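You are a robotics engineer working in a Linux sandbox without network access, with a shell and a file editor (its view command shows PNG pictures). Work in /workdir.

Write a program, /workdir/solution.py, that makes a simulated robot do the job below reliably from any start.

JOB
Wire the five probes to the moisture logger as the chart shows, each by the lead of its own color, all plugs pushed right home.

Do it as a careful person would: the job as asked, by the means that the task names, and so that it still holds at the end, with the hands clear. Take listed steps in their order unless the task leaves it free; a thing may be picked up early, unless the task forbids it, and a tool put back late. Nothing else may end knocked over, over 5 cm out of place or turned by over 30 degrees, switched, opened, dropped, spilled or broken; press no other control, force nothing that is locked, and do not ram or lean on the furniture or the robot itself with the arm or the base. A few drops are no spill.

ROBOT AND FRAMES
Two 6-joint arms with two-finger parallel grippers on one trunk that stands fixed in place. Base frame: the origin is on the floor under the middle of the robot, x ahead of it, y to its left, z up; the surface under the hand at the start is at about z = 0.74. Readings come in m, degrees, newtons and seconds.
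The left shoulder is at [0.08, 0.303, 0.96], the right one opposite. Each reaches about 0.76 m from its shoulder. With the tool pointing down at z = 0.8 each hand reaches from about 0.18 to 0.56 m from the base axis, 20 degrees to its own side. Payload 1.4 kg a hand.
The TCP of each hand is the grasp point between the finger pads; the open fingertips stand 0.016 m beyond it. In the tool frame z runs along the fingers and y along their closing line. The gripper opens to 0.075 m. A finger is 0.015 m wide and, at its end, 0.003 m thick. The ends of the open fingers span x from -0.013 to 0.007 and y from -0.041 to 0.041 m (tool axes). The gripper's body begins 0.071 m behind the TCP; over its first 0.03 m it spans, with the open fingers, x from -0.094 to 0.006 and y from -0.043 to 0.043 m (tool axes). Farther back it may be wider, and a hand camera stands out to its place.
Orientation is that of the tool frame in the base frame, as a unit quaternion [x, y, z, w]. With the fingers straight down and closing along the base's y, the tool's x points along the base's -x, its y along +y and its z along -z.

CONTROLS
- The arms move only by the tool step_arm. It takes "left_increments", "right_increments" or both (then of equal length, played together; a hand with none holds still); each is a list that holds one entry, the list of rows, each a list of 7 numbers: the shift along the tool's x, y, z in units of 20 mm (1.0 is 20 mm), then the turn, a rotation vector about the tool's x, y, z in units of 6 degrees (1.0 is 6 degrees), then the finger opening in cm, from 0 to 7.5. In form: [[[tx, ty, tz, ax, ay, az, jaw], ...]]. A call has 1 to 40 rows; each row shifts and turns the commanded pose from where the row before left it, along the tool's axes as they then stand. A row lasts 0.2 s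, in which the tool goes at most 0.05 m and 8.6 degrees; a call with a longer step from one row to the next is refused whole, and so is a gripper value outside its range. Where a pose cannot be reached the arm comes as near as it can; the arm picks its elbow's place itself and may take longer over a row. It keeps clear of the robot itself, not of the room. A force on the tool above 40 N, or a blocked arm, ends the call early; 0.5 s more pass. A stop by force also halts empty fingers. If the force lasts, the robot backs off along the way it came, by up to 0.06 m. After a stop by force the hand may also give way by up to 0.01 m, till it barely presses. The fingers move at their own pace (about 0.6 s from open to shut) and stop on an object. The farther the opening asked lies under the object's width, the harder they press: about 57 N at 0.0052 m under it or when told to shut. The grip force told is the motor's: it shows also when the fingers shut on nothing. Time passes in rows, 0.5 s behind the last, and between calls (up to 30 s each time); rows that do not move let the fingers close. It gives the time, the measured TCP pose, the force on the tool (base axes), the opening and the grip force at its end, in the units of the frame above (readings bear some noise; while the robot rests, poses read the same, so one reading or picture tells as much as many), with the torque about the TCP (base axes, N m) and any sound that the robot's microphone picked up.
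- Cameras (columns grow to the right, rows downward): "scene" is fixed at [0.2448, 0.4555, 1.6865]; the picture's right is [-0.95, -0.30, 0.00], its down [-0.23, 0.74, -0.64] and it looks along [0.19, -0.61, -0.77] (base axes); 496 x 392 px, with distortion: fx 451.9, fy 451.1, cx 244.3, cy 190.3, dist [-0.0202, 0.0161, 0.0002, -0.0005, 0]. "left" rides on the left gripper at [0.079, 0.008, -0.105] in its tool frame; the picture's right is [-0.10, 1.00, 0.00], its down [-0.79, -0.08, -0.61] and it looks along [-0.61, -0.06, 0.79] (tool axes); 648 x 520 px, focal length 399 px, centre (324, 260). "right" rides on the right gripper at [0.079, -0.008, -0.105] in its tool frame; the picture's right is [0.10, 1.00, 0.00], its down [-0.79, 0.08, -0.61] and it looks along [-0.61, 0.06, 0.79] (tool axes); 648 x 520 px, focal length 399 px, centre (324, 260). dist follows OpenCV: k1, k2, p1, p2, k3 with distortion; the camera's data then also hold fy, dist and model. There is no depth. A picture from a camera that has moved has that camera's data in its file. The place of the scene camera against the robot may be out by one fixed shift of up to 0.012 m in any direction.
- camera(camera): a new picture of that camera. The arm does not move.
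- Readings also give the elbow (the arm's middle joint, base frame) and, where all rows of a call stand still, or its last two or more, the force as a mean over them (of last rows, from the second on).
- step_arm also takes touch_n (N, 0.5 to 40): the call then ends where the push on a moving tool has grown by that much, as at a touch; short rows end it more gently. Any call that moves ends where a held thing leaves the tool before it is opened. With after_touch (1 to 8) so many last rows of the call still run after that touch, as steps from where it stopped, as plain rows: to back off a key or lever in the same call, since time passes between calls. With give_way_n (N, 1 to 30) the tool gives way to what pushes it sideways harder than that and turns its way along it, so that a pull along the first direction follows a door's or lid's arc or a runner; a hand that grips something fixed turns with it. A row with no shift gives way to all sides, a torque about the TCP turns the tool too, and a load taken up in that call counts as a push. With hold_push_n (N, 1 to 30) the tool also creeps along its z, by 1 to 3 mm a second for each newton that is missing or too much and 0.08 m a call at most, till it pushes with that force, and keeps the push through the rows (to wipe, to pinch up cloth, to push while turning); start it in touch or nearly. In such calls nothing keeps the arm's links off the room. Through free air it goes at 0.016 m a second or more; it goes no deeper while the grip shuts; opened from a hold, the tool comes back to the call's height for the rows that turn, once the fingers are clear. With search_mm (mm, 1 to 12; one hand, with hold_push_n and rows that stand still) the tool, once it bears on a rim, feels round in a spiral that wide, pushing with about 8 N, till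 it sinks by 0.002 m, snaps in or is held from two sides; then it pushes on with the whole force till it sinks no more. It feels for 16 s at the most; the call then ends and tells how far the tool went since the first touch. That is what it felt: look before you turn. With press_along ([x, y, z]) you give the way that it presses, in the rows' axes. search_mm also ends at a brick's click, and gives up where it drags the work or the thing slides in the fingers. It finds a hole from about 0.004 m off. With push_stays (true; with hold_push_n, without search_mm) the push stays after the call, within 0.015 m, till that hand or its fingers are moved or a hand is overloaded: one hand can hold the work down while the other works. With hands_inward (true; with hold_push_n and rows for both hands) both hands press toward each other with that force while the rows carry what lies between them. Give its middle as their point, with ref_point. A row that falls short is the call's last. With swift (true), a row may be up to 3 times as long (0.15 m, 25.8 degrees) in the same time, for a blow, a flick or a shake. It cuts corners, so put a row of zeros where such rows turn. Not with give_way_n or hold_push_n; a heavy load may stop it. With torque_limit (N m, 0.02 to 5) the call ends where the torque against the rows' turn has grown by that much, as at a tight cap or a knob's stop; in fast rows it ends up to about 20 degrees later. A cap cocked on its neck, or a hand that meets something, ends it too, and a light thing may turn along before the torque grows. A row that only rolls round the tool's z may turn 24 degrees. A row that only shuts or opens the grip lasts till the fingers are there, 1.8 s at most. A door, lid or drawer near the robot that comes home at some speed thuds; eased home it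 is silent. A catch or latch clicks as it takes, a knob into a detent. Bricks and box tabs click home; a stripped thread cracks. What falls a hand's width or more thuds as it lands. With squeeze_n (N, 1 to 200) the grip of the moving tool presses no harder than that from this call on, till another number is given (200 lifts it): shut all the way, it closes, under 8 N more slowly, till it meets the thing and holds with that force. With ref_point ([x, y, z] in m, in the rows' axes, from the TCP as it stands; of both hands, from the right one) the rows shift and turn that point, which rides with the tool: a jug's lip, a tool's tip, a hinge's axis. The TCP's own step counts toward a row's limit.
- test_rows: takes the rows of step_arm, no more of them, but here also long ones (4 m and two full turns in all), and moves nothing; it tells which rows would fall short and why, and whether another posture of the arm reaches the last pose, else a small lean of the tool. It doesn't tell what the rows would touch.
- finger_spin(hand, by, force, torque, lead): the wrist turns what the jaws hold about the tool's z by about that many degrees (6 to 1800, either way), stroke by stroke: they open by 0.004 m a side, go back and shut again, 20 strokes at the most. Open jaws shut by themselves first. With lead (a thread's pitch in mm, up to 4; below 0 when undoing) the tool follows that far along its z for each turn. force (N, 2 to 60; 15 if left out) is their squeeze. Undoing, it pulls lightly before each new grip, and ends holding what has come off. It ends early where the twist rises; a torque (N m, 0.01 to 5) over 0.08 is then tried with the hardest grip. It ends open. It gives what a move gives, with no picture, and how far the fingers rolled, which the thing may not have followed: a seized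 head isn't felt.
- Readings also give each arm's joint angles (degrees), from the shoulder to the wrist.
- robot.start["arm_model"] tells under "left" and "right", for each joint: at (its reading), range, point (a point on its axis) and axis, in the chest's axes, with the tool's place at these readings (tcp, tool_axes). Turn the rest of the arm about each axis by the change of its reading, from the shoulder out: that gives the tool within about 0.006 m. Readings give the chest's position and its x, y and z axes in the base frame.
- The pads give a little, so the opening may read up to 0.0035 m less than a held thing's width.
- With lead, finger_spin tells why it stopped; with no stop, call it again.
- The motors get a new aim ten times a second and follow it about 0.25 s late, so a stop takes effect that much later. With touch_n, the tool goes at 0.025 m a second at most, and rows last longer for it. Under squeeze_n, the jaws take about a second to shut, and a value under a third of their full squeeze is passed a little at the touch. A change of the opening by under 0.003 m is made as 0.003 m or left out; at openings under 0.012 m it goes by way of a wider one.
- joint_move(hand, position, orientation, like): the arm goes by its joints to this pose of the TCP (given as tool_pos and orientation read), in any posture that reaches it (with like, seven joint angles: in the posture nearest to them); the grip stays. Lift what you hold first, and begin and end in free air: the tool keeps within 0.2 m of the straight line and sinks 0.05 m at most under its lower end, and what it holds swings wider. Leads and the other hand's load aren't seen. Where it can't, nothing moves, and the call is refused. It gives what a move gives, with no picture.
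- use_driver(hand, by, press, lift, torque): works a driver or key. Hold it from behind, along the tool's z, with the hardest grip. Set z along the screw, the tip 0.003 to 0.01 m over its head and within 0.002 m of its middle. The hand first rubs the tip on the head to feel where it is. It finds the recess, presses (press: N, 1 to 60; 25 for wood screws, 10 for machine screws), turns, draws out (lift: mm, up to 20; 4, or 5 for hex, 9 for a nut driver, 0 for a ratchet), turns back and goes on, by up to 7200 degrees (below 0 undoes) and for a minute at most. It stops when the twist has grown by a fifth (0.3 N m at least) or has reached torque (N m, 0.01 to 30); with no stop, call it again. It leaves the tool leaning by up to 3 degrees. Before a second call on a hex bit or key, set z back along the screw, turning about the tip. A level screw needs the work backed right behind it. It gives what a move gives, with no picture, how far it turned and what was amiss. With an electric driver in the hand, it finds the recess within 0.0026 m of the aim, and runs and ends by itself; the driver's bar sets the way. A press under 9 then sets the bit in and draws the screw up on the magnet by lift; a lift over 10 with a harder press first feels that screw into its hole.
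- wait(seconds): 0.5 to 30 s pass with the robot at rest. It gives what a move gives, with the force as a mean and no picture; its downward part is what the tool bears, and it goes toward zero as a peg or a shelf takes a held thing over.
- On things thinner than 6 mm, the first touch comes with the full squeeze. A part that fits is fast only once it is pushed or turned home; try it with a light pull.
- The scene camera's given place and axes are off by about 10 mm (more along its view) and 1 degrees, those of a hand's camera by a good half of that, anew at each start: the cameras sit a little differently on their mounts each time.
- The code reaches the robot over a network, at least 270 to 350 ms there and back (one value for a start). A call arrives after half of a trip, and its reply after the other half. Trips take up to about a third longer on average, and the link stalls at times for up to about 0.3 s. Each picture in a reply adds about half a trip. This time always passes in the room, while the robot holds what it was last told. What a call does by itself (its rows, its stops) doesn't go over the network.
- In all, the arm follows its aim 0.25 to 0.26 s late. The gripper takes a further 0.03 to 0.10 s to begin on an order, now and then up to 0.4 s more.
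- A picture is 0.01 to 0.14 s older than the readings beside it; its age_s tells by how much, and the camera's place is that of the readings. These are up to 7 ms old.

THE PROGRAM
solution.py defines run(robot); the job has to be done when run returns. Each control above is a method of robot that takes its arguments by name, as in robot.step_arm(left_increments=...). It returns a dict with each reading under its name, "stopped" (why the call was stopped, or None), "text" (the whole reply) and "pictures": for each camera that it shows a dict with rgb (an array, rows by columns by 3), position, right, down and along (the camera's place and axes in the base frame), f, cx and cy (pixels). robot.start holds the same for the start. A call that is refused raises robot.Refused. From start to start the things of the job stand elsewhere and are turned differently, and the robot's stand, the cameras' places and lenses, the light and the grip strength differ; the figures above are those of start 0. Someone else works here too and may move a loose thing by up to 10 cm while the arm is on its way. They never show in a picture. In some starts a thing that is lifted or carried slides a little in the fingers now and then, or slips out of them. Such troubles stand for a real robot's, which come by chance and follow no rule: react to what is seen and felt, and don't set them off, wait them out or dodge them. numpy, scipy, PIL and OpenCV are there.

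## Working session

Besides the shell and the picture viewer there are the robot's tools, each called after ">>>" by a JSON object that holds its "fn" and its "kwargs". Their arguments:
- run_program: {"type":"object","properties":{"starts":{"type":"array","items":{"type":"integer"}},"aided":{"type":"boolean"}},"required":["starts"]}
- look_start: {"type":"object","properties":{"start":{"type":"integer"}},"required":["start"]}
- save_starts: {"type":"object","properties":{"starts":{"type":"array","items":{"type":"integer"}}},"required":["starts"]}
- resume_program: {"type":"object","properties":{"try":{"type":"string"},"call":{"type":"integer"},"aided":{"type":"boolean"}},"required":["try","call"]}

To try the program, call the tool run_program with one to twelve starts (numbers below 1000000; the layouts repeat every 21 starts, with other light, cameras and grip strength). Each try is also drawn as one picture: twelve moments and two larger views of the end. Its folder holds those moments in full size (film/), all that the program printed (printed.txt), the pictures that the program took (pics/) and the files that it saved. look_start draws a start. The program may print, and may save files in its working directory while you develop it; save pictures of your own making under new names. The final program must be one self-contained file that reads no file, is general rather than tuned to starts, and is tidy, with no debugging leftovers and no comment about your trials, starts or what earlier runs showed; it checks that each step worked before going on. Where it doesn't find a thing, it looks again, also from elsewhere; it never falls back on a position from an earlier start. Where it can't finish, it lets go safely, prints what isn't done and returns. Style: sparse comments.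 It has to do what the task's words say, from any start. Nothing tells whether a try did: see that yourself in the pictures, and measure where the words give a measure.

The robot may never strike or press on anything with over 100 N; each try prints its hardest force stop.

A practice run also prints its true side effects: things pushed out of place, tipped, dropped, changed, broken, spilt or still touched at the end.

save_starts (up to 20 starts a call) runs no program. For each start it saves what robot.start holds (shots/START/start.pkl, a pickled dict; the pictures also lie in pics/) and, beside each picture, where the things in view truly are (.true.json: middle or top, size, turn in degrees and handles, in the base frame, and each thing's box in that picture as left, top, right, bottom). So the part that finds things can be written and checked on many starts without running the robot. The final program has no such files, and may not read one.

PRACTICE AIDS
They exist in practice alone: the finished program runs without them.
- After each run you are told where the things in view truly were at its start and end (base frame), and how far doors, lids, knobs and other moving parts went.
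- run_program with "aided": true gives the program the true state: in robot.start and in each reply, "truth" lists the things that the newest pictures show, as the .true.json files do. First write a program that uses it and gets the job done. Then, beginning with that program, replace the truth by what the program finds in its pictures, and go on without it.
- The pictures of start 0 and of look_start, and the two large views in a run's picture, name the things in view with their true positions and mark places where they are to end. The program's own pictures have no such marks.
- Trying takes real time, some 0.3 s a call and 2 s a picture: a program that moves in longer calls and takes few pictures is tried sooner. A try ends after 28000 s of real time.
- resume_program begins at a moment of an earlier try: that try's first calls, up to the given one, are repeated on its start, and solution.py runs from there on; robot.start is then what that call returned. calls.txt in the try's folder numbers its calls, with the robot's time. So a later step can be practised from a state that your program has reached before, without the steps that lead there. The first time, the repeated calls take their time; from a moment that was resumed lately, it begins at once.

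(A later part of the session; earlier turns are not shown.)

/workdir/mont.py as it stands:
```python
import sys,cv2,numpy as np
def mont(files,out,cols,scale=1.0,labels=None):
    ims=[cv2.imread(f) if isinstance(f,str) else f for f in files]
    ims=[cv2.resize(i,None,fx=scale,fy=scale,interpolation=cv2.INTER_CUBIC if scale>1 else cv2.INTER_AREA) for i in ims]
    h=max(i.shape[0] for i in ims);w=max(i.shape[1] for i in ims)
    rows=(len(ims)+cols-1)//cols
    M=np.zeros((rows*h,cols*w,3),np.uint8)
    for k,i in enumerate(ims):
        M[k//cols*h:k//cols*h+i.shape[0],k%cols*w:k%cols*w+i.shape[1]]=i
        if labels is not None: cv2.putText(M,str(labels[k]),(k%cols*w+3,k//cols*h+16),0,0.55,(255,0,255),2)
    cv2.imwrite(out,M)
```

>>> {"fn": "run_program", "kwargs": {"starts": [0,4]}}

```text
start 0: the program ran to its end; ended at 66 s after 39 calls; force stops 0; side effects: none; picture: runs/005_start0/film.png
truly, at the start (base frame, m): blue probe lead middle [0.395, -0.561, 0.743]; blue probe plug middle [0.35, -0.442, 0.746], turned 19.0 degrees; blue probe plug middle [0.397, -0.433, 0.746], turned 34.0 degrees; green probe lead middle [0.666, -0.275, 0.743]; green probe plug middle [0.614, -0.166, 0.746], turned -161.0 degrees; green probe plug middle [0.657, -0.144, 0.746], turned -159.0 degrees; yellow probe lead middle [0.361, -0.073, 0.743]; yellow probe plug middle [0.328, 0.04, 0.746], turned 141.0 degrees; yellow probe plug middle [0.376, 0.043, 0.746], turned 10.0 degrees; white probe lead middle [0.593, 0.059, 0.743]; white probe plug middle [0.502, 0.153, 0.746], turned -171.0 degrees; white probe plug middle [0.547, 0.167, 0.746], turned -171.0 degrees; red probe lead middle [0.689, -0.582, 0.743]; red probe plug middle [0.669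, -0.456, 0.746], turned 37.0 degrees; red probe plug middle [0.718, -0.458, 0.746], turned 168.0 degrees; moisture logger middle [0.379, -0.265, 0.762], turned -89.0 degrees
truly, at the end (base frame, m): blue probe plug middle [0.35, -0.442, 0.746], turned 19.0 degrees; green probe lead middle [0.666, -0.275, 0.743]; green probe plug middle [0.614, -0.166, 0.746], turned -161.0 degrees; green probe plug middle [0.657, -0.144, 0.746], turned -159.0 degrees; yellow probe lead middle [0.361, -0.073, 0.743]; yellow probe plug middle [0.328, 0.04, 0.746], turned 44.0 degrees; yellow probe plug middle [0.376, 0.043, 0.746], turned 12.0 degrees; white probe lead middle [0.593, 0.059, 0.743]; white probe plug middle [0.502, 0.153, 0.746], turned -171.0 degrees; white probe plug middle [0.547, 0.167, 0.746], turned -171.0 degrees; red probe lead middle [0.689, -0.582, 0.743]; red probe plug middle [0.669, -0.456, 0.746], turned 37.0 degrees; red probe plug middle [0.718, -0.458, 0.746], turned 168.0 degrees; moisture logger middle [0.406, -0.268, 0.762], turned -76.0 degrees; middle slab core middle [0.519, -0.272, 0.775], turned -89.0 degrees; door slab core middle [0.496, -0.423, 0.775], turned -95.0 degrees
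 1.    0.63 -0.6  -0.06 -0.08] fkerr 0.09 F [0.8, 0.0, 2.6] None
jm t 44.3 err [-12.4  -1.1  -7.5] dq [  0.  -16.5  26.2 -28.5   0.7   0. ] lag [ 0.38 -1.06  1.04 -4.36  0.71  0.47] fkerr 0.11 F [3.7, -2.1, -1.3] None
 t 46.2 err [-0.7 -0.5 -3.6] dq [ 0.  -0.1  0.5 -3.8  0.1  0. ] lag [ 0.41 -0.92  0.4  -0.36  0.8   0.51] fkerr 0.18 F [5.1, -0.8, -1.7] None
touch t 49.4 err [ 3.2 -0.7 28.7] dq [  0.    5.5   3.3 -10.2   0.    0.1] lag [ 0.46  6.15  1.99 -7.58  0.75  0.47] fkerr 0.14 F [0.5, -0.2, 1.4] stopped in row 12 (right hand): the force on the tool changed by as much as was asked; the commanded pose now lies on the row's line, as far along as the tool got
: [0.1241, -0.297, 1.22]
right joints allow a turn about the tool's z of: [120.0, -120.0]
chest position: [0.0, 0.0001, 0.9601]
chest axes: [[1.0, 0.0, 0.0001], [0.0, 1.0, -0.0001], [-0.0001, 0.0001, 1.0]]
stopped in row 12 (right hand): the force on the tool changed by as much as was asked; the commanded pose now lies on the row's line, as far along as the tool got
still t 51.1 err [0.  0.1 0.1] dq [ 0.1 -0.1  0.   0.   0.   0. ] lag [-0.09  0.02  0.01 -0.04 -0.2  -0.15] fkerr 0.17 F [0.5, -0.9, 1.0] None
push t 52.5 err [-0.1  0.1  4.7] dq [ 0.   0.1  0.  -0.1  0.1  0. ] lag [-0.02  1.01  0.33 -1.33 -0.01 -0.02] fkerr 0.13 F [0.2, -0.5, 4.1] None
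push t 54.0 err [0.  0.3 9.1] dq [ 0.   0.1  0.1 -0.2  0.   0. ] lag [-0.06  1.98  0.66 -2.64 -0.04 -0.05] fkerr 0.1 F [-2.3, -0.5, 10.2] None
push t 55.5 err [-0.2  0.1 13.5] dq [ 0.   0.1  0.1 -0.3  0.   0. ] lag [-0.03  3.06  0.78 -3.73 -0.02 -0.02] fkerr 0.17 F [-5.6, -1.9, 15.2] None
push t 57.0 err [ 7.8  0.3 18.4] dq [ 0.   0.9  0.2 -2.9  0.1  0. ] lag [-0.11  3.26  1.07 -2.42 -0.28 -0.12] fkerr 0.07 F [-5.2, -0.6, 16.3] None
push t 58.5 err [14.5  0.6 23.3] dq [ 0.   0.8  0.1 -2.7  0.1  0.1] lag [-0.08  3.63  1.15 -1.16 -0.23 -0.08] fkerr 0.1 F [-5.6, -1.6, 16.9] None
push t 60.0 err [19.8  0.9 28.1] dq [ 0.1  0.8  0.1 -2.2  0.   0. ] lag [-0.14  4.12  1.17 -0.23 -0.35 -0.19] fkerr 0.22 F [-6.5, -1.4, 20.1] None
push t 61.5 err [29.1  1.5 33.3] dq [ 0.   1.3  0.1 -3.6  0.1  0.1] lag [-0.16  4.08  1.38  1.82 -0.35 -0.18] fkerr 0.12 F [-6.8, -0.8, 18.1] None
up t 64.1 err [-6.2  0.  -8.4] dq [  0.1 -11.6  -4.2  24.3   0.    0. ] lag [-0.18 -0.75 -1.01  0.51 -0.3  -0.22] fkerr 0.14 F [1.1, -2.0, -3.8] None
down t 65.6 err [-0.1  0.5  5.7] dq [ 0.   1.5  0.7 -3.6  0.   0. ] lag [-0.33  1.05  0.49 -1.44 -0.59 -0.38] fkerr 0.19 F [-0.2, -2.3, 2.8] None

start 4: the program ran to its end; ended at 66 s after 39 calls; force stops 0; side effects: none; picture: runs/005_start4/film.png
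truly, at the start (base frame, m): blue probe lead middle [0.347, -0.551, 0.743]; blue probe plug middle [0.346, -0.423, 0.746], turned -4.0 degrees; blue probe plug middle [0.393, -0.432, 0.746], turned 21.0 degrees; green probe lead middle [0.642, -0.258, 0.743]; green probe plug middle [0.601, -0.137, 0.746], turned 170.0 degrees; green probe plug middle [0.648, -0.13, 0.746], turned 180.0 degrees; yellow probe lead middle [0.396, 0.098, 0.743]; yellow probe plug middle [0.361, 0.221, 0.746], turned 37.0 degrees; yellow probe plug middle [0.409, 0.225, 0.746], turned 17.0 degrees; white probe lead middle [0.655, 0.017, 0.743]; white probe plug middle [0.6, 0.119, 0.746], turned -153.0 degrees; white probe plug middle [0.639, 0.147, 0.746], turned -156.0 degrees; red probe lead middle [0.592, -0.564, 0.743]; red probe plug middle [0.597, -0.436, 0.746], turned 25.0 degrees; red probe plug middle [0.644, -0.447, 0.746], turned 156.0 degrees; moisture logger middle [0.375, -0.22, 0.762], turned -90.0 degrees
truly, at the end (base frame, m): blue probe lead middle [0.347, -0.551, 0.743]; blue probe plug middle [0.346, -0.423, 0.746], turned -4.0 degrees; blue probe plug middle [0.393, -0.432, 0.746], turned 21.0 degrees; green probe lead middle [0.642, -0.258, 0.743]; green probe plug middle [0.601, -0.137, 0.746], turned 170.0 degrees; green probe plug middle [0.648, -0.13, 0.746], turned 180.0 degrees; yellow probe lead middle [0.396, 0.098, 0.743]; yellow probe plug middle [0.361, 0.221, 0.746], turned 37.0 degrees; yellow probe plug middle [0.409, 0.225, 0.746], turned 17.0 degrees; white probe lead middle [0.655, 0.017, 0.743]; white probe plug middle [0.639, 0.147, 0.746], turned -156.0 degrees; red probe lead middle [0.592, -0.564, 0.743]; red probe plug middle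 [0.597, -0.436, 0.746], turned 25.0 degrees; red probe plug middle [0.644, -0.447, 0.746], turned 156.0 degrees; moisture logger middle [0.395, -0.224, 0.762], turned -77.0 degrees; middle slab core middle [0.509, -0.236, 0.775], turned -90.0 degrees
 [ 0.11  0.91  0.51 -0.94 -0.01 -0.  ] fkerr 0.17 F [-0.1, 0.1, 2.8] None
jm t 43.9 err [-13.   -0.5  -7.9] dq [  0.3 -16.5  25.7 -28.4   0.8   0.1] lag [ 0.26 -1.2   1.22 -4.73  0.66  0.35] fkerr 0.11 F [3.7, 0.0, -0.7] None
 t 45.8 err [-1.3 -0.2 -3.8] dq [ 0.1 -0.2  0.6 -3.9  0.3  0. ] lag [ 0.21 -1.02  0.63 -0.86  0.45  0.29] fkerr 0.06 F [6.3, -0.8, -1.3] None
touch t 49.1 err [ 2.4  0.2 27. ] dq [  0.    5.7   3.5 -10.7  -0.1   0. ] lag [ 0.21  5.81  2.07 -7.68  0.54  0.4 ] fkerr 0.09 F [-0.5, 0.1, 3.0] stopped in row 12 (right hand): the force on the tool changed by as much as was asked; the commanded pose now lies on the row's line, as far along as the tool got
: [0.1259, -0.2971, 1.2199]
right joints allow a turn about the tool's z of: [120.0, -120.0]
chest position: [0.0001, -0.0, 0.9601]
chest axes: [[1.0, 0.0, 0.0001], [0.0, 1.0, -0.0001], [-0.0001, 0.0001, 1.0]]
stopped in row 12 (right hand): the force on the tool changed by as much as was asked; the commanded pose now lies on the row's line, as far along as the tool got
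still t 50.8 err [0.  0.1 0. ] dq [0. 0. 0. 0. 0. 0.] lag [-0.02 -0.    0.   -0.   -0.01 -0.02] fkerr 0.09 F [0.3, -0.7, 0.6] None
push t 52.4 err [-0.1 -0.2  4.7] dq [-0.1  0.1  0.  -0.1  0.   0. ] lag [ 0.04  1.02  0.32 -1.32  0.02  0.03] fkerr 0.11 F [0.2, -0.8, 4.5] None
push t 53.9 err [-0.3 -0.6  9.2] dq [ 0.   0.1  0.2 -0.3  0.   0. ] lag [ 0.12  2.11  0.46 -2.46  0.03 -0.01] fkerr 0.06 F [-2.3, -0.2, 12.2] None
push t 55.4 err [ 3.9  0.2 13.8] dq [ 0.1  0.5  0.1 -1.9  0.2  0. ] lag [-0.04  2.75  0.5  -1.95 -0.08  0.  ] fkerr 0.14 F [-4.6, -1.8, 13.9] None
push t 56.9 err [13.9  0.6 18.8] dq [ 0.1  1.2  0.1 -3.6  0.   0. ] lag [-0.08  2.69  0.76  0.17 -0.23 -0.07] fkerr 0.07 F [-4.1, -0.9, 12.8] None
push t 58.5 err [17.3  0.9 23.6] dq [ 0.   0.5  0.2 -1.6  0.1  0.1] lag [-0.14  3.43  0.82  0.35 -0.35 -0.2 ] fkerr 0.1 F [-4.6, -1.3, 15.7] None
push t 59.9 err [24.7  1.2 28.5] dq [ 0.   1.   0.  -2.8  0.   0. ] lag [-0.1   3.59  1.08  1.63 -0.29 -0.15] fkerr 0.06 F [-5.1, -0.3, 15.3] None
push t 61.4 err [32.1  1.7 33.2] dq [ 0.   1.1  0.1 -3.1 -0.1  0. ] lag [-0.11  3.68  1.09  3.49 -0.26 -0.13] fkerr 0.15 F [-5.1, -0.5, 14.6] None
up t 64.2 err [-3.6  0.5 -8.7] dq [  0.1 -11.7  -4.3  25.    0.    0. ] lag [-0.27 -1.09 -0.98  1.32 -0.33 -0.17] fkerr 0.13 F [0.6, -0.4, -3.5] None
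down t 65.6 err [1.6 0.5 5.3] dq [-0.1  1.6  0.6 -3.3  0.   0. ] lag [-0.17  0.77  0.54 -0.94 -0.26 -0.2 ] fkerr 0.14 F [0.4, -1.4, 3.5] None
```

```bash
cd /workdir; for d in runs/005* runs/006*; do grep -v '^left\|^chest' $d/printed.txt | cut -c1-220; done
```

```text
jm t 1.2 err [-3.3 -2.3  6.1] dq [ 22.4   8.9   3.4 -11.7  -0.5  19.1] lag [-0.    0.63  0.46 -1.53 -0.03  2.85] fkerr 0.08 F [0.9, 1.2, 2.0] None
t: 1.2
right_tool_pos: [0.3767, -0.3023, 0.9061]
right_orientation: [-0.025, 1.0, 0.0, -0.004]
right_ft_force: [0.9, 1.2, 2.0]
right_ft_torque: [-0.19, 0.07, 0.11]
right_opening: 0.0751
right_finger_force: 0.0
right_joint angles: [0.0, 21.7, 0.0, 95.7, 63.1, 90.1, -2.9]
right_elbow: [0.1779, -0.3001, 1.205]
 t 2.8 err [ 1.9 -0.2  4.7] dq [ 0.1  0.   0.  -1.3 -0.1  2.4] lag [-0.02  0.59  0.41 -0.19  0.    0.43] fkerr 0.14 F [2.4, 0.1, 2.2] None
q t 4.1 err [8.41 1.08 5.55] dq [1.7 1.6 1.8 1.9 2.1 3.4] lag [0.2  0.89 0.75 0.82 0.88 0.95] fkerr 0.13 F [-1.0, -1.2, 1.5] None
q t 5.6 err [-7.81  0.13 -9.66] dq [-3.4 -1.7 -2.7 -4.3 -4.1 -6.2] lag [-0.42 -1.28 -0.68 -0.75 -1.12 -0.79] fkerr 0.13 F [0.0, 1.6, -2.7] None
q t 7.8 err [ 6.41 -0.62  5.15] dq [3.2 1.7 2.9 4.5 4.5 6.8] lag [0.37 0.91 0.47 0.68 0.47 0.29] fkerr 0.18 F [-0.4, -0.7, 2.9] None
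q t 9.9 err [-8.41  1.23 -9.36] dq [-3.3 -2.  -2.6 -4.7 -5.  -7. ] lag [-0.35 -1.05 -0.92 -0.65 -0.53 -0.51] fkerr 0.05 F [-0.1, 1.6, -3.0] None
q t 11.9 err [ 3.95 -2.95  6.59] dq [ 3.4  2.3  2.3 -0.3  0.1 -0.2] lag [ 0.29  0.74  0.73 -0.26 -0.61 -0.44] fkerr 0.13 F [0.6, -1.0, 2.2] None
q t 14.0 err [-3.62  4.01 -9.19] dq [-3.3 -2.4 -2.1  5.   4.6  7.1] lag [-0.42 -0.93 -1.09  0.65  0.69  0.52] fkerr 0.09 F [-0.1, 0.8, -3.1] None
q t 15.8 err [ 5.91 -0.82  5.35] dq [3.2 2.1 2.4 0.1 0.3 0.2] lag [0.38 0.93 0.47 0.56 0.46 0.41] fkerr 0.06 F [0.8, -1.5, 1.6] None
q t 17.9 err [-2.02 -0.05  1.49] dq [ 0.   0.  -2.6  0.2  0.  -7. ] lag [ 0.37  0.87 -0.77  0.31  0.53 -0.65] fkerr 0.08 F [-7.0, -1.5, -1.2] None
jm t 19.1 err [-4.5 -1.3  8. ] dq [-19.4   1.4   7.9 -11.2  -1.1 -12.1] lag [ 0.03  0.66  0.77 -2.2  -1.4  -2.15] fkerr 0.06 F [0.1, -0.5, 1.8] None
jm t 20.4 err [-6.2 -2.1 -3.3] dq [ 20.3  -3.    8.7 -13.8  -1.   15.1] lag [-0.03 -1.27  0.87 -2.15  0.06  2.83] fkerr 0.11 F [5.4, 1.4, 0.3] None
 t 23.1 err [-0.2  0.9 -3.5] dq [ 0.2 -0.2  0.2 -1.6  0.   2.5] lag [-0.18 -1.2   0.79 -0.62  0.06  0.38] fkerr 0.07 F [5.9, -0.6, -0.6] None
touch t 26.9 err [ 4.   1.  23.3] dq [-0.1  3.4  4.  -9.2 -0.1 -0.1] lag [-0.14  3.18  1.75 -4.15  0.11  0.42] fkerr 0.04 F [0.6, 0.0, 1.3] stopped in row 14 (right hand): the force on the tool changed by as much as was 
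: [0.191, -0.2939, 1.1991]
right joints allow a turn about the tool's z of: [120.0, -120.0]
stopped in row 14 (right hand): the force on the tool changed by as much as was asked; the commanded pose now lies on the row's line, as far along as the tool got
still t 28.6 err [0. 0. 0.] dq [0.1 0.  0.  0.  0.  0. ] lag [0. 0. 0. 0. 0. 0.] fkerr 0.06 F [0.6, -0.5, 0.4] None
push t 30.1 err [-0.1  0.   4.6] dq [ 0.   0.1  0.  -0.1  0.   0. ] lag [-0.    0.64  0.31 -0.95 -0.   -0.  ] fkerr 0.06 F [1.2, -0.7, 4.3] None
push t 31.5 err [-0.1  0.2  9. ] dq [0. 0. 0. 0. 0. 0.] lag [-0.03  1.23  0.64 -1.86 -0.01 -0.03] fkerr 0.11 F [-1.0, -0.8, 5.9] None
push t 33.0 err [-0.1  0.  13.6] dq [-0.1  0.1  0.1 -0.1  0.   0. ] lag [-0.    1.91  0.93 -2.84  0.   -0.  ] fkerr 0.09 F [-0.6, -0.9, 9.3] None
push t 34.5 err [-0.3  0.2 18.3] dq [ 0.1  0.   0.  -0.1  0.   0. ] lag [-0.04  2.63  1.16 -3.79 -0.01 -0.03] fkerr 0.1 F [-2.0, 0.0, 12.4] None
push t 36.0 err [-0.3  0.2 22.8] dq [ 0.   0.1  0.  -0.1  0.   0. ] lag [-0.04  3.31  1.41 -4.72 -0.01 -0.03] fkerr 0.13 F [-2.1, -0.4, 16.0] None
push t 37.4 err [-0.2  0.2 27.3] dq [ 0.   0.1  0.1 -0.1  0.   0.1] lag [-0.03  3.98  1.67 -5.65 -0.01 -0.03] fkerr 0.07 F [-3.6, -0.4, 18.7] None
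push t 38.9 err [-0.1  0.2 31.9] dq [ 0.   0.   0.  -0.1  0.1  0. ] lag [-0.03  4.68  1.91 -6.6  -0.01 -0.03] fkerr 0.06 F [-4.9, 0.0, 22.9] None
up t 41.5 err [-4.4 -0.1 -8.1] dq [-0.1 -4.7 -3.8  9.7 -0.1 -0.1] lag [ 0.01 -0.96 -0.75  0.57  0.05 -0.  ] fkerr 0.05 F [-0.7, 0.3, -3.3] None
down t 43.0 err [3.7 0.6 8. ] dq [ 0.1  0.2  0.8 -3.2  0.   0.1] lag [-0.09  1.    0.63 -0.6  -0.06 -0.08] fkerr 0.09 F [0.8, 0.0, 2.6] None
jm t 44.3 err [-12.4  -1.1  -7.5] dq [  0.  -16.5  26.2 -28.5   0.7   0. ] lag [ 0.38 -1.06  1.04 -4.36  0.71  0.47] fkerr 0.11 F [3.7, -2.1, -1.3] None
 t 46.2 err [-0.7 -0.5 -3.6] dq [ 0.  -0.1  0.5 -3.8  0.1  0. ] lag [ 0.41 -0.92  0.4  -0.36  0.8   0.51] fkerr 0.18 F [5.1, -0.8, -1.7] None
touch t 49.4 err [ 3.2 -0.7 28.7] dq [  0.    5.5   3.3 -10.2   0.    0.1] lag [ 0.46  6.15  1.99 -7.58  0.75  0.47] fkerr 0.14 F [0.5, -0.2, 1.4] stopped in row 12 (right hand): the force on the tool changed by as much 
: [0.1241, -0.297, 1.22]
right joints allow a turn about the tool's z of: [120.0, -120.0]
stopped in row 12 (right hand): the force on the tool changed by as much as was asked; the commanded pose now lies on the row's line, as far along as the tool got
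still t 51.1 err [0.  0.1 0.1] dq [ 0.1 -0.1  0.   0.   0.   0. ] lag [-0.09  0.02  0.01 -0.04 -0.2  -0.15] fkerr 0.17 F [0.5, -0.9, 1.0] None
push t 52.5 err [-0.1  0.1  4.7] dq [ 0.   0.1  0.  -0.1  0.1  0. ] lag [-0.02  1.01  0.33 -1.33 -0.01 -0.02] fkerr 0.13 F [0.2, -0.5, 4.1] None
push t 54.0 err [0.  0.3 9.1] dq [ 0.   0.1  0.1 -0.2  0.   0. ] lag [-0.06  1.98  0.66 -2.64 -0.04 -0.05] fkerr 0.1 F [-2.3, -0.5, 10.2] None
push t 55.5 err [-0.2  0.1 13.5] dq [ 0.   0.1  0.1 -0.3  0.   0. ] lag [-0.03  3.06  0.78 -3.73 -0.02 -0.02] fkerr 0.17 F [-5.6, -1.9, 15.2] None
push t 57.0 err [ 7.8  0.3 18.4] dq [ 0.   0.9  0.2 -2.9  0.1  0. ] lag [-0.11  3.26  1.07 -2.42 -0.28 -0.12] fkerr 0.07 F [-5.2, -0.6, 16.3] None
push t 58.5 err [14.5  0.6 23.3] dq [ 0.   0.8  0.1 -2.7  0.1  0.1] lag [-0.08  3.63  1.15 -1.16 -0.23 -0.08] fkerr 0.1 F [-5.6, -1.6, 16.9] None
push t 60.0 err [19.8  0.9 28.1] dq [ 0.1  0.8  0.1 -2.2  0.   0. ] lag [-0.14  4.12  1.17 -0.23 -0.35 -0.19] fkerr 0.22 F [-6.5, -1.4, 20.1] None
push t 61.5 err [29.1  1.5 33.3] dq [ 0.   1.3  0.1 -3.6  0.1  0.1] lag [-0.16  4.08  1.38  1.82 -0.35 -0.18] fkerr 0.12 F [-6.8, -0.8, 18.1] None
up t 64.1 err [-6.2  0.  -8.4] dq [  0.1 -11.6  -4.2  24.3   0.    0. ] lag [-0.18 -0.75 -1.01  0.51 -0.3  -0.22] fkerr 0.14 F [1.1, -2.0, -3.8] None
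down t 65.6 err [-0.1  0.5  5.7] dq [ 0.   1.5  0.7 -3.6  0.   0. ] lag [-0.33  1.05  0.49 -1.44 -0.59 -0.38] fkerr 0.19 F [-0.2, -2.3, 2.8] None
jm t 1.3 err [-10.3   0.   -0.2] dq [  1.4  30.8 -17.6 -11.5   0.1   1.8] lag [ 0.26  0.85 -1.53 -0.72  0.66  0.73] fkerr 0.09 F [-5.8, -0.6, -2.8] None
t: 1.3
right_tool_pos: [0.3697, -0.3, 0.8998]
right_orientation: [-0.004, 1.0, 0.006, -0.012]
right_ft_force: [-5.8, -0.6, -2.8]
right_ft_torque: [0.07, 0.12, 0.04]
right_opening: 0.0749
right_finger_force: 0.0
right_joint angles: [-0.3, 21.3, 0.0, 97.8, 62.3, 89.3, -0.8]
right_elbow: [0.176, -0.3009, 1.2058]
 t 3.0 err [-6.3  0.2  1. ] dq [ 0.   0.1 -0.5 -0.4  0.   0.2] lag [ 0.24  0.83 -1.04 -0.38  0.67  0.59] fkerr 0.08 F [-5.7, -0.2, -1.5] None
q t 4.3 err [9.07 0.23 5.84] dq [1.8 1.6 0.5 1.3 2.4 3.3] lag [0.53 1.3  0.38 1.35 1.29 1.33] fkerr 0.12 F [-1.1, -0.1, 1.8] None
q t 5.9 err [-10.76  -1.26 -10.58] dq [-3.3 -1.6 -2.5 -3.7 -3.3 -5.4] lag [-0.24 -1.14 -1.13 -0.9  -1.38 -1.26] fkerr 0.14 F [0.0, 1.0, -2.1] None
q t 7.9 err [6.37 0.13 5.74] dq [3.4 1.8 2.5 4.4 3.8 6.2] lag [0.38 1.05 0.45 0.67 0.8  0.45] fkerr 0.09 F [-0.1, -0.3, 0.7] None
q t 10.0 err [-8.66 -0.26 -8.68] dq [-3.4 -1.9 -2.8 -4.5 -4.5 -7. ] lag [-0.22 -0.99 -0.85 -0.81 -0.75 -0.46] fkerr 0.15 F [0.1, 1.1, -2.1] None
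q t 12.1 err [ 2.21 -2.92  7.77] dq [ 3.5  1.8  2.7 -0.3 -0.1 -0.1] lag [ 0.28  1.14  0.43 -0.4  -0.61 -0.44] fkerr 0.21 F [-1.3, -0.6, 1.6] None
q t 14.3 err [ -0.77   2.64 -10.89] dq [-3.5 -1.5 -2.7  4.4  4.7  7. ] lag [-0.2  -1.44 -0.73  1.    0.68  0.64] fkerr 0.09 F [2.7, 0.6, -1.7] None
q t 16.1 err [7.57 1.53 5.24] dq [3.8 1.9 2.4 0.5 0.2 0.2] lag [-0.03  0.64  0.87  0.52  0.48  0.36] fkerr 0.05 F [0.3, -0.6, 1.7] None
q t 18.0 err [-1.66  2.19  0.57] dq [ 0.   0.  -2.3  0.  -0.1 -6.7] lag [ 0.    0.7  -0.76  0.42  0.55 -0.89] fkerr 0.05 F [-7.1, -0.2, -1.8] None
jm t 19.3 err [-5.1 -2.3  8.2] dq [-19.9   1.2   7.9 -11.   -0.9 -12.4] lag [ 0.23  0.72  0.72 -2.22 -1.4  -2.08] fkerr 0.13 F [-0.1, -0.7, 2.1] None
jm t 20.6 err [-6.8 -1.1 -4.1] dq [ 20.6  -2.8   8.5 -13.5  -1.1  15. ] lag [-0.22 -1.63  1.16 -2.53  0.06  2.87] fkerr 0.11 F [5.5, 2.3, -1.0] None
 t 22.9 err [-1.7  1.  -4.5] dq [ 0.  -0.3  0.6 -1.9 -0.1  2.7] lag [-0.19 -1.13  0.41 -0.44  0.05  0.26] fkerr 0.19 F [5.3, 1.4, -0.3] None
touch t 26.6 err [ 2.1  1.6 22.4] dq [ 0.   3.3  4.  -9.2  0.   0. ] lag [-0.24  3.22  1.44 -4.1   0.09  0.21] fkerr 0.14 F [2.8, 0.3, 2.1] stopped in row 15 (right hand): the force on the tool changed by as much as was 
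: [0.1909, -0.2941, 1.1991]
right joints allow a turn about the tool's z of: [120.0, -120.0]
stopped in row 15 (right hand): the force on the tool changed by as much as was asked; the commanded pose now lies on the row's line, as far along as the tool got
still t 28.4 err [-0.1 -0.2  0. ] dq [0.  0.  0.  0.1 0.  0. ] lag [ 0.03  0.02 -0.03  0.01  0.01  0.03] fkerr 0.17 F [0.6, 0.9, 0.7] None
push t 29.9 err [-0.1 -0.2  4.7] dq [ 0.   0.   0.  -0.1  0.   0. ] lag [ 0.03  0.65  0.32 -0.97  0.01  0.03] fkerr 0.19 F [1.4, 1.4, 2.3] None
push t 31.3 err [ 0.1 -0.4  9.3] dq [ 0.   0.1  0.1 -0.1  0.   0. ] lag [ 0.07  1.25  0.7  -1.94  0.01  0.07] fkerr 0.07 F [0.0, 1.1, 6.4] None
push t 32.7 err [ 0.1 -0.4 13.9] dq [ 0.   0.1  0.  -0.1  0.   0. ] lag [ 0.07  1.93  0.99 -2.92  0.01  0.07] fkerr 0.1 F [1.1, 0.6, 10.1] None
push t 34.2 err [ 0.  -0.3 18.5] dq [ 0.   0.   0.  -0.1  0.   0. ] lag [ 0.05  2.63  1.24 -3.87  0.01  0.05] fkerr 0.15 F [1.9, 0.4, 13.6] None
push t 35.7 err [ 0.  -0.3 23.1] dq [ 0.   0.1  0.1 -0.1  0.   0. ] lag [ 0.05  3.32  1.5  -4.82  0.01  0.05] fkerr 0.1 F [-0.7, 0.8, 16.5] None
push t 37.1 err [ 0.  -0.3 27.8] dq [0. 0. 0. 0. 0. 0.] lag [ 0.05  4.04  1.74 -5.78  0.01  0.05] fkerr 0.11 F [-0.7, 0.6, 19.1] None
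push t 38.6 err [ 0.1 -0.4 32.4] dq [ 0.   0.1  0.  -0.1  0.   0. ] lag [ 0.07  4.75  1.98 -6.73  0.01  0.07] fkerr 0.11 F [-4.3, 0.7, 21.5] None
up t 41.1 err [ -5.5  -0.5 -10.1] dq [ 0.  -4.6 -3.5  9.4  0.   0. ] lag [ 0.07 -1.28 -0.85  0.63  0.07  0.06] fkerr 0.06 F [-0.4, 0.0, -3.0] None
down t 42.6 err [ 1.3 -0.6  6.9] dq [-0.1  0.2  0.6 -2.6  0.   0. ] lag [ 0.11  0.91  0.51 -0.94 -0.01 -0.  ] fkerr 0.17 F [-0.1, 0.1, 2.8] None
jm t 43.9 err [-13.   -0.5  -7.9] dq [  0.3 -16.5  25.7 -28.4   0.8   0.1] lag [ 0.26 -1.2   1.22 -4.73  0.66  0.35] fkerr 0.11 F [3.7, 0.0, -0.7] None
 t 45.8 err [-1.3 -0.2 -3.8] dq [ 0.1 -0.2  0.6 -3.9  0.3  0. ] lag [ 0.21 -1.02  0.63 -0.86  0.45  0.29] fkerr 0.06 F [6.3, -0.8, -1.3] None
touch t 49.1 err [ 2.4  0.2 27. ] dq [  0.    5.7   3.5 -10.7  -0.1   0. ] lag [ 0.21  5.81  2.07 -7.68  0.54  0.4 ] fkerr 0.09 F [-0.5, 0.1, 3.0] stopped in row 12 (right hand): the force on the tool changed by as much 
: [0.1259, -0.2971, 1.2199]
right joints allow a turn about the tool's z of: [120.0, -120.0]
stopped in row 12 (right hand): the force on the tool changed by as much as was asked; the commanded pose now lies on the row's line, as far along as the tool got
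still t 50.8 err [0.  0.1 0. ] dq [0. 0. 0. 0. 0. 0.] lag [-0.02 -0.    0.   -0.   -0.01 -0.02] fkerr 0.09 F [0.3, -0.7, 0.6] None
push t 52.4 err [-0.1 -0.2  4.7] dq [-0.1  0.1  0.  -0.1  0.   0. ] lag [ 0.04  1.02  0.32 -1.32  0.02  0.03] fkerr 0.11 F [0.2, -0.8, 4.5] None
push t 53.9 err [-0.3 -0.6  9.2] dq [ 0.   0.1  0.2 -0.3  0.   0. ] lag [ 0.12  2.11  0.46 -2.46  0.03 -0.01] fkerr 0.06 F [-2.3, -0.2, 12.2] None
push t 55.4 err [ 3.9  0.2 13.8] dq [ 0.1  0.5  0.1 -1.9  0.2  0. ] lag [-0.04  2.75  0.5  -1.95 -0.08  0.  ] fkerr 0.14 F [-4.6, -1.8, 13.9] None
push t 56.9 err [13.9  0.6 18.8] dq [ 0.1  1.2  0.1 -3.6  0.   0. ] lag [-0.08  2.69  0.76  0.17 -0.23 -0.07] fkerr 0.07 F [-4.1, -0.9, 12.8] None
push t 58.5 err [17.3  0.9 23.6] dq [ 0.   0.5  0.2 -1.6  0.1  0.1] lag [-0.14  3.43  0.82  0.35 -0.35 -0.2 ] fkerr 0.1 F [-4.6, -1.3, 15.7] None
push t 59.9 err [24.7  1.2 28.5] dq [ 0.   1.   0.  -2.8  0.   0. ] lag [-0.1   3.59  1.08  1.63 -0.29 -0.15] fkerr 0.06 F [-5.1, -0.3, 15.3] None
push t 61.4 err [32.1  1.7 33.2] dq [ 0.   1.1  0.1 -3.1 -0.1  0. ] lag [-0.11  3.68  1.09  3.49 -0.26 -0.13] fkerr 0.15 F [-5.1, -0.5, 14.6] None
up t 64.2 err [-3.6  0.5 -8.7] dq [  0.1 -11.7  -4.3  25.    0.    0. ] lag [-0.27 -1.09 -0.98  1.32 -0.33 -0.17] fkerr 0.13 F [0.6, -0.4, -3.5] None
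down t 65.6 err [1.6 0.5 5.3] dq [-0.1  1.6  0.6 -3.3  0.   0. ] lag [-0.17  0.77  0.54 -0.94 -0.26 -0.2 ] fkerr 0.14 F [0.4, -1.4, 3.5] Nonegrep: runs/006*/printed.txt: No such file or directory
```

```bash
cd /workdir; mkdir -p src; cat > src/core.py <<'E'
import cv2
import numpy as np
from scipy.optimize import least_squares
from scipy.spatial.transform import Rotation as Rot

UP = np.array([0.0, 0.0, 1.0])
JOINTS = [0, 1, 3, 4, 5, 6]
FRICTION_LAG = np.radians([0.3, 1.0, 0.7, 0.65, 0.6, 0.45])


def unit(v):
    v = np.asarray(v, float)
    return v / max(np.linalg.norm(v), 1e-12)


def norm(v):
    return float(np.linalg.norm(v))


def turn(v):
    return cv2.Rodrigues(np.asarray(v, float))[0]


def turn_of(R):
    return Rot.from_matrix(R).as_rotvec()


def heading(deg):
    return np.array([np.cos(np.radians(deg)), np.sin(np.radians(deg)), 0.0])


def frame(z, x):
    """Axes with the given z and with x as near to the given one as can be."""
    z = unit(z)
    x = unit(x - np.dot(x, z) * z)
    return np.column_stack([x, np.cross(z, x), z])


class Kinematics:
    def __init__(self, start, side):
        model = start["arm_model"][side]
        chest = np.array(start["chest position"])
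        self.at = np.radians(model["at"])[JOINTS]
        self.range = np.radians(model["range"])[JOINTS]
        self.point = np.array(model["point"])[JOINTS] + chest
        self.axis = np.array([unit(model["axis"][k]) for k in JOINTS])
        self.tcp = np.array(model["tcp"]) + chest
        self.axes = Rot.from_matrix(np.array(model["tool_axes"]).T).as_matrix()

    def forward(self, q):
        R, t = np.eye(3), np.zeros(3)
        points, axes = np.empty((6, 3)), np.empty((6, 3))
        for i, d in enumerate(q - self.at):
            points[i], axes[i] = R @ self.point[i] + t, R @ self.axis[i]
            R = R @ turn(self.axis[i] * d)
            t = points[i] - R @ self.point[i]
        return R @ self.tcp + t, R @ self.axes, points, axes

    def inverse(self, p, R, q, margin=0.0, steps=40):
        """Joint angles for a pose, and what is left of the error (m)."""
        low, high = self.range[:, 0] + margin, self.range[:, 1] - margin
        before = np.inf
        for step in range(steps):
            p1, R1, points, axes = self.forward(q)
            e = np.r_[p - p1, 0.2 * cv2.Rodrigues(R @ R1.T)[0].ravel()]
            error = norm(e)
            if error < 5e-5 or (step > 8 and error > 0.98 * before):
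                break
            before = error
            J = np.vstack([np.cross(axes, p1 - points).T, 0.2 * axes.T])
            dq = J.T @ np.linalg.solve(J @ J.T + 1e-4 * np.eye(6), e)
            q = np.clip(q + dq * min(1.0, 0.5 / max(np.abs(dq).max(), 1e-9)), low, high)
        return q, error
E
cat > src/motion0.py <<'E'


class Arm:
    def __init__(self, robot, side):
        self.robot, self.side = robot, side
        self.kin = Kinematics(robot.start, side)
        self.lag = FRICTION_LAG.copy()
        self.read(robot.start)
        self.aim = (self.p, self.R)
        self.jaw = 7.5

    def read(self, reply):
        s = self.side
        self.p = np.array(reply[s + "_tool_pos"])
        self.R = Rot.from_quat(reply[s + "_orientation"]).as_matrix()
        self.q = self.kin.inverse(self.p, self.R, np.radians(reply[s + "_joint angles"])[JOINTS])[0]
        self.opening = reply[s + "_opening"]
        self.force = np.array(reply.get(s + "_mean force", reply[s + "_ft_force"]))
        self.reply = reply

    def line(self, p, R, step=0.03, angle=6.0, start=None):
        p0, R0 = start or self.aim
        rv = turn_of(R0.T @ R)
        n = int(np.ceil(max(norm(p - p0) / step, np.degrees(norm(rv)) / angle, 1)))
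        return [(p0 + (p - p0) * k / n, R0 @ turn(rv * k / n)) for k in range(1, n + 1)]

    def rows(self, poses):
        rows, (p0, R0) = [], self.aim
        for p, R in poses:
            rows.append([float(v) for v in (*(R0.T @ (p - p0) / 0.02), *(np.degrees(turn_of(R0.T @ R)) / 6), self.jaw)])
            p0, R0 = p, R
        return rows

    def play(self, poses, rest=0, **options):
        poses = list(poses) or [self.aim]
        poses += poses[-1:] * rest
        for k in range(0, len(poses), 40):
            part = poses[k:k + 40]
            reply = self.robot.step_arm(**{self.side + "_increments": [self.rows(part)]}, **options)
            self.read(reply)
            extra=[l for l in reply['text'].split('\n') if not any(w in l[:24] for w in ('t:','_tool_pos','_orientation','_ft_','_opening','_finger','_joint','_elbow','chest','_mean','joints allow'))]
            log(self.side,'t',reply['t'],'p',1000*self.p,'lag',1000*(part[-1][0]-self.p),'F',self.force,'open',self.opening,extra)
            if reply["stopped"] or "out of reach" in reply["text"]:
                track = [self.aim] + part
                fine=[(a[0]+(b[0]-a[0])*u,a[1]) for a,b in zip(track,track[1:]) for u in np.linspace(0,1,21)]
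                self.aim = min(fine, key=lambda a: norm(a[0]-self.p))
                return False
            self.aim = part[-1]
        return True

    def leading(self, q, q_from):
        """The command that brings the joints to q in spite of their friction."""
        now = self.kin.inverse(*self.aim, self.q)[0]
        d = q - q_from
        moving = np.abs(q - self.q) > np.radians(0.06)
        lead = np.where(moving, q + np.sign(d) * self.lag, now)
        return self.kin.forward(lead)[:2]

    def move(self, p, R, tolerance=None, step=0.03, rest=2):
        p=np.array(p,float)
        q, near = self.q, self.q
        for pose in self.line(p, R, 0.02, 5, (self.p, self.R)):
            near = q
            q, error = self.kin.inverse(*pose, q)
        if error>1e-3: log('UNREACHABLE',p,error)
        self.play(self.line(*self.leading(q, near), step), rest)
        for _ in range(4 if tolerance else 0):
            log('   off',1000*(self.p-p),np.degrees(self.q-q))
            if norm(self.p - p) < tolerance: break
            now = self.kin.inverse(*self.aim, self.q)[0]
            e = q - self.q
            same = np.sign(e) * (now - self.q) > 0.6 * self.lag
            lead = np.where(same, now + e, np.where(np.abs(e) > np.radians(0.06), q + np.sign(e) * 0.85 * self.lag, now))
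            self.play(self.line(*self.kin.forward(lead)[:2]), 1)

    def swing(self, q):
        q0 = self.kin.inverse(*self.aim, self.q)[0]
        q = q + np.sign(q-self.q)*self.lag
        path=[self.kin.forward(q0+(q-q0)*u)[:2] for u in np.linspace(0,1,21)]
        n=int(np.ceil(20*max(max(norm(a[0]-b[0])/0.035,np.degrees(norm(turn_of(a[1].T@b[1])))/7) for a,b in zip(path,path[1:]))))+1
        self.play([self.kin.forward(q0+(q-q0)*k/n)[:2] for k in range(1,n+1)],3)

    def grip(self, jaw, **k):
        self.jaw = jaw
        self.play([self.aim],**k)

    def look(self, name=None):
        r=self.robot.camera(camera=name or self.side)
        log('pic',r['taken'] if 'taken' in r else '', [(t['name'],t['centre'],t.get('tilt')) for t in r.get('truth',[]) if WATCH in t['name'] and 'plug' in t['name']])
        return r
E
cat > src/dbg.py <<'E'

np.set_printoptions(precision=1,suppress=True,linewidth=200)
_LOG=open('log.txt','w')
WATCH='blue'
def log(*a):
    print(*a,file=_LOG,flush=True)
E
cat > e3.py <<'E'
def ray(pic,u,v):
    return unit(pic['along']+pic['right']*(u-pic['cx'])/pic['f']+pic['down']*(v-pic['cy'])/pic['f'])
def blue(pic,near,z=0.7465):
    h=cv2.cvtColor(pic['rgb'],cv2.COLOR_RGB2HSV)
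    m=((h[...,0]>100)&(h[...,0]<125)&(h[...,1]>110)).astype(np.uint8)
    m=cv2.morphologyEx(m,cv2.MORPH_OPEN,cv2.getStructuringElement(2,(15,15)))
    n,lab,st,c=cv2.connectedComponentsWithStats(m)
    out=[]
    for i in range(1,n):
        d=ray(pic,*c[i]); out.append(pic['position']+d*(z-pic['position'][2])/d[2])
    log('blobs',[1000*o for o in out])
    return min(out,key=lambda o:norm(o-near))
def run(robot):
    R_=Arm(robot,'right'); L_=Arm(robot,'left')
    P=np.array([0.351,-0.447,0.7465]); d=heading(99)
    Rg=frame(-UP,d)
    R_.jaw=3.2
    q,e=R_.kin.inverse(P+[0,0,0.09],Rg,R_.q); R_.swing(q)
    P=blue(R_.look()['pictures']['right'],P)
    R_.move(P+[0,0,0.04],Rg,0.001)
    P=blue(R_.look()['pictures']['right'],P)
    R_.move(P+[0,0,0.025],Rg,0.001)
    R_.look()
    R_.play(R_.line(R_.aim[0]-[0,0,0.04],R_.aim[1],0.004),touch_n=4)
    R_.look()
    R_.grip(0); R_.look()
    R_.move(R_.p+[0,0,0.08],Rg); R_.look(); R_.look('scene')
    R_.move([0.35,-0.4,0.95],Rg); R_.look(); R_.look('scene')
    R_.move([0.35,-0.2,1.0],Rg); R_.look(); R_.look('scene')
    R1=frame([0.7,0.7,0],UP)
    q,e=R_.kin.inverse(np.array([0.4,-0.1,1.1]),R1,R_.q); log(np.degrees(q),e); R_.swing(q); R_.look(); R_.look('scene')
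    q,e=R_.kin.inverse(np.array([0.4,-0.1,1.25]),R1,R_.q); log(np.degrees(q),e); R_.swing(q); R_.look(); R_.look('scene')
E
cat src/core.py src/dbg.py src/motion0.py e3.py > solution.py
```

```text
(no output)
```

>>> {"fn": "run_program", "kwargs": {"starts": [21], "aided": true}}

```text
start 21: the program ran to its end; ended at 45 s after 33 calls; force stops 0; side effects: ml blue lead a is still touched; picture: runs/006_start21/film.png
truly, at the start (base frame, m): blue probe lead middle [0.395, -0.561, 0.743]; blue probe plug middle [0.35, -0.442, 0.746], turned 19.0 degrees; blue probe plug middle [0.397, -0.433, 0.746], turned 34.0 degrees; green probe lead middle [0.666, -0.275, 0.743]; green probe plug middle [0.614, -0.166, 0.746], turned -161.0 degrees; green probe plug middle [0.657, -0.144, 0.746], turned -159.0 degrees; yellow probe lead middle [0.361, -0.073, 0.743]; yellow probe plug middle [0.328, 0.04, 0.746], turned 141.0 degrees; yellow probe plug middle [0.376, 0.043, 0.746], turned 10.0 degrees; white probe lead middle [0.593, 0.059, 0.743]; white probe plug middle [0.502, 0.153, 0.746], turned -171.0 degrees; white probe plug middle [0.547, 0.167, 0.746], turned -171.0 degrees; red probe lead middle [0.689, -0.582, 0.743]; red probe plug middle [0.669, -0.456, 0.746], turned 37.0 degrees; red probe plug middle [0.718, -0.458, 0.746], turned 168.0 degrees; moisture logger middle [0.379, -0.265, 0.762], turned -89.0 degrees
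truly, at the end (base frame, m): blue probe lead middle [0.434, -0.119, 0.993]; blue probe plug middle [0.396, -0.073, 1.192], turned 46.0 degrees; blue probe plug middle [0.448, -0.14, 0.767], turned 52.0 degrees; green probe lead middle [0.666, -0.275, 0.743]; green probe plug middle [0.614, -0.166, 0.746], turned -161.0 degrees; green probe plug middle [0.657, -0.144, 0.746], turned -159.0 degrees; yellow probe lead middle [0.363, -0.073, 0.743]; yellow probe plug middle [0.329, 0.041, 0.747], turned 31.0 degrees; yellow probe plug middle [0.377, 0.043, 0.747], turned 15.0 degrees; white probe lead middle [0.593, 0.059, 0.743]; white probe plug middle [0.502, 0.153, 0.746], turned -171.0 degrees; red probe lead middle [0.689, -0.582, 0.743]; red probe plug middle [0.669, -0.456, 0.746], turned 37.0 degrees; red probe plug middle [0.718, -0.458, 0.746], turned 168.0 degrees; long walnut block middle [0.352, 0.595, 0.749], turned -91.0 degrees; long walnut block middle [0.424, 0.595, 0.749], turned -89.0 degrees
```

```bash
cd /workdir; d=$(ls -d runs/* | tail -1); cut -c1-200 $d/log.txt; cat > sh.py <<'E'
import sys,glob
from mont import *
# usage: sh.py rundir cam cols scale [first last] 
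d,cam,cols,scale=sys.argv[1],sys.argv[2],int(sys.argv[3]),float(sys.argv[4])
f=sorted(glob.glob(f'{d}/pics/*_{cam}.png'),key=lambda s:int(s.split('/')[-1].split('_')[0]))
num=lambda s:int(s.split('/')[-1].split('_')[0])
if len(sys.argv)>6: f=[x for x in f if int(sys.argv[5])<=num(x)<=int(sys.argv[6])]
else: f=f[1:]
out=sys.argv[7] if len(sys.argv)>7 else 'v/'+('a' if cam!='scene' else 'b')+'.png'
mont(f,out,cols,scale,[x.split('/')[-1][:-4] for x in f]); print(len(f))
E
python3 sh.py $d right 3 0.8;python3 sh.py $d scene 3 1
```

```text
right t 4.0 p [ 349.5 -445.7  836. ] lag [-1.3  0.8 -7.1] F [0.2 0.4 2.4] open 0.0324 []
pic  [('blue probe plug', [0.35, -0.442, 0.746], 90), ('blue probe plug', [0.397, -0.433, 0.746], 90)]
blobs [array([ 353.9, -457. ,  746.5]), array([ 405.1, -451.1,  746.5])]
right t 6.3 p [ 351.2 -453.7  784.2] lag [-1.8 -0.5 -5.1] F [0.2 1.  2.1] open 0.0324 []
   off [-2.7  3.3 -2.3] [ 0.1  0.   0.7 -0.2 -0.1  0.4]
right t 7.5 p [ 349.7 -454.9  784.4] lag [ 0.5 -5.  -1.6] F [-3.4  3.2  0.9] open 0.0324 []
   off [-4.2  2.1 -2.1] [-0.   0.1  0.6  0.1  0.1 -0.3]
right t 8.8 p [ 355.1 -457.6  786.9] lag [ 9.4 -7.6  8. ] F [-1.1  2.3 -1.1] open 0.0324 []
   off [ 1.2 -0.6  0.4] [-0.  -0.  -0.1 -0.1 -0.1 -0.1]
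right t 10.1 p [ 351.3 -455.9  785.3] lag [-2.3 -2.3  4.1] F [ 4.2 -2.1 -0.9] open 0.0324 []
   off [-2.6  1.1 -1.2] [-0.1 -0.1  0.5 -0.1  0.1  0.2]
right t 11.4 p [ 351.6 -453.4  784.8] lag [ 2.6 -0.5 -0.5] F [-5.5  2.5  1. ] open 0.0324 []
pic  [('blue probe plug', [0.35, -0.442, 0.746], 90), ('blue probe plug', [0.397, -0.433, 0.746], 90)]
blobs [array([ 353. , -453.9,  746.5]), array([ 405.3, -448.3,  746.5])]
right t 13.4 p [ 351.1 -453.2  770.6] lag [-2.6  2.5 -7.1] F [-0.5 -0.8  3.1] open 0.0324 []
   off [-1.9  0.7 -0.9] [-0.  -0.   0.4 -0.1  0.1  0.2]
right t 14.7 p [ 350.8 -452.1  770.4] lag [ 2.3  2.  -2.3] F [-4.7  2.5  2. ] open 0.0324 []
   off [-2.2  1.8 -1.1] [ 0.  -0.   0.5 -0.1 -0.   0.1]
right t 15.9 p [ 353.9 -453.3  772.1] lag [ 1.6  1.6 -2.9] F [-4.7  2.4  1.3] open 0.0324 []
   off [0.9 0.6 0.6] [ 0.1  0.1 -0.3  0.3 -0.1  0. ]
right t 17.2 p [ 353.7 -455.   772.2] lag [-1.9 -2.   1.7] F [ 4.  -2.1 -0.5] open 0.0324 []
   off [ 0.7 -1.1  0.7] [-0.1 -0.  -0.2  0.1  0.  -0. ]
right t 18.5 p [ 351.8 -452.4  770.5] lag [ 0.5 -1.4  2.6] F [ 4.5 -3.7 -2.1] open 0.0324 []
pic  [('blue probe plug', [0.35, -0.442, 0.746], 90), ('blue probe plug', [0.397, -0.433, 0.746], 90)]
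right t 21.8 p [ 356.6 -456.   757.4] lag [ -4.3   2.2 -24.3] F [0.1 0.1 1.2] open 0.0324 ["stopped in row 9 (right hand): the force on the tool changed by as much as was asked; the commanded pose now
pic  [('blue probe plug', [0.35, -0.442, 0.746], 90), ('blue probe plug', [0.397, -0.433, 0.746], 90)]
right t 23.8 p [ 356.9 -456.1  757.4] lag [-4.6  2.3 -0.1] F [-0.  -0.2  0.4] open 0.0116 []
pic  [('blue probe plug', [0.353, -0.441, 0.747], 90), ('blue probe plug', [0.397, -0.433, 0.746], 90)]
right t 26.3 p [ 362.1 -458.2  836.8] lag [-2.8 -0.2  8.5] F [-0.1 -0.4 -2.7] open 0.0116 []
pic  [('blue probe plug', [0.357, -0.444, 0.826], 90), ('blue probe plug', [0.4, -0.433, 0.746], 90)]
pic  [('blue probe plug', [0.358, -0.444, 0.826], 90), ('blue probe plug', [0.4, -0.433, 0.746], 90)]
right t 29.7 p [ 350.3 -402.   949.4] lag [0.4 1.7 8.3] F [-0.8 -1.1 -2.9] open 0.0116 []
pic  [('blue probe plug', [0.344, -0.39, 0.938], 90), ('blue probe plug', [0.406, -0.419, 0.747], 90)]
pic  [('blue probe plug', [0.344, -0.39, 0.938], 90), ('blue probe plug', [0.406, -0.419, 0.747], 90)]
right t 33.5 p [ 348.6 -202.   992.2] lag [1.6 5.4 6.4] F [-4.1 -1.3 -3.7] open 0.0116 []
pic  [('blue probe plug', [0.342, -0.197, 0.981], 89), ('blue probe plug', [0.407, -0.407, 0.747], 90)]
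pic  [('blue probe plug', [0.342, -0.197, 0.981], 89), ('blue probe plug', [0.407, -0.407, 0.747], 90)]
[ 16.3  -3.5 157.1 -65.9  60.7 118. ] 0.22546556366448833
right t 39.4 p [ 383.1  -89.9 1056.9] lag [-11.    4.2   6.2] F [ 5.5  0.  -2.2] open 0.0116 []
pic  [('blue probe plug', [0.399, -0.075, 1.041], 112), ('blue probe plug', [0.309, -0.338, 0.75], 69)]
pic  [('blue probe plug', [0.399, -0.075, 1.041], 112), ('blue probe plug', [0.309, -0.338, 0.75], 69)]
[ 16.8 -22.6 130.1 -17.4  61.7 118. ] 0.2214759335817189
right t 43.6 p [ 382.8  -87.9 1207.1] lag [-2.5  3.  10.2] F [ 0.2 -1.8 -4.2] open 0.0116 []
pic  [('blue probe plug', [0.396, -0.073, 1.191], 112), ('blue probe plug', [0.45, -0.153, 0.769], 5)]
pic  [('blue probe plug', [0.396, -0.073, 1.192], 112), ('blue probe plug', [0.449, -0.144, 0.768], 3)]
10
5
```

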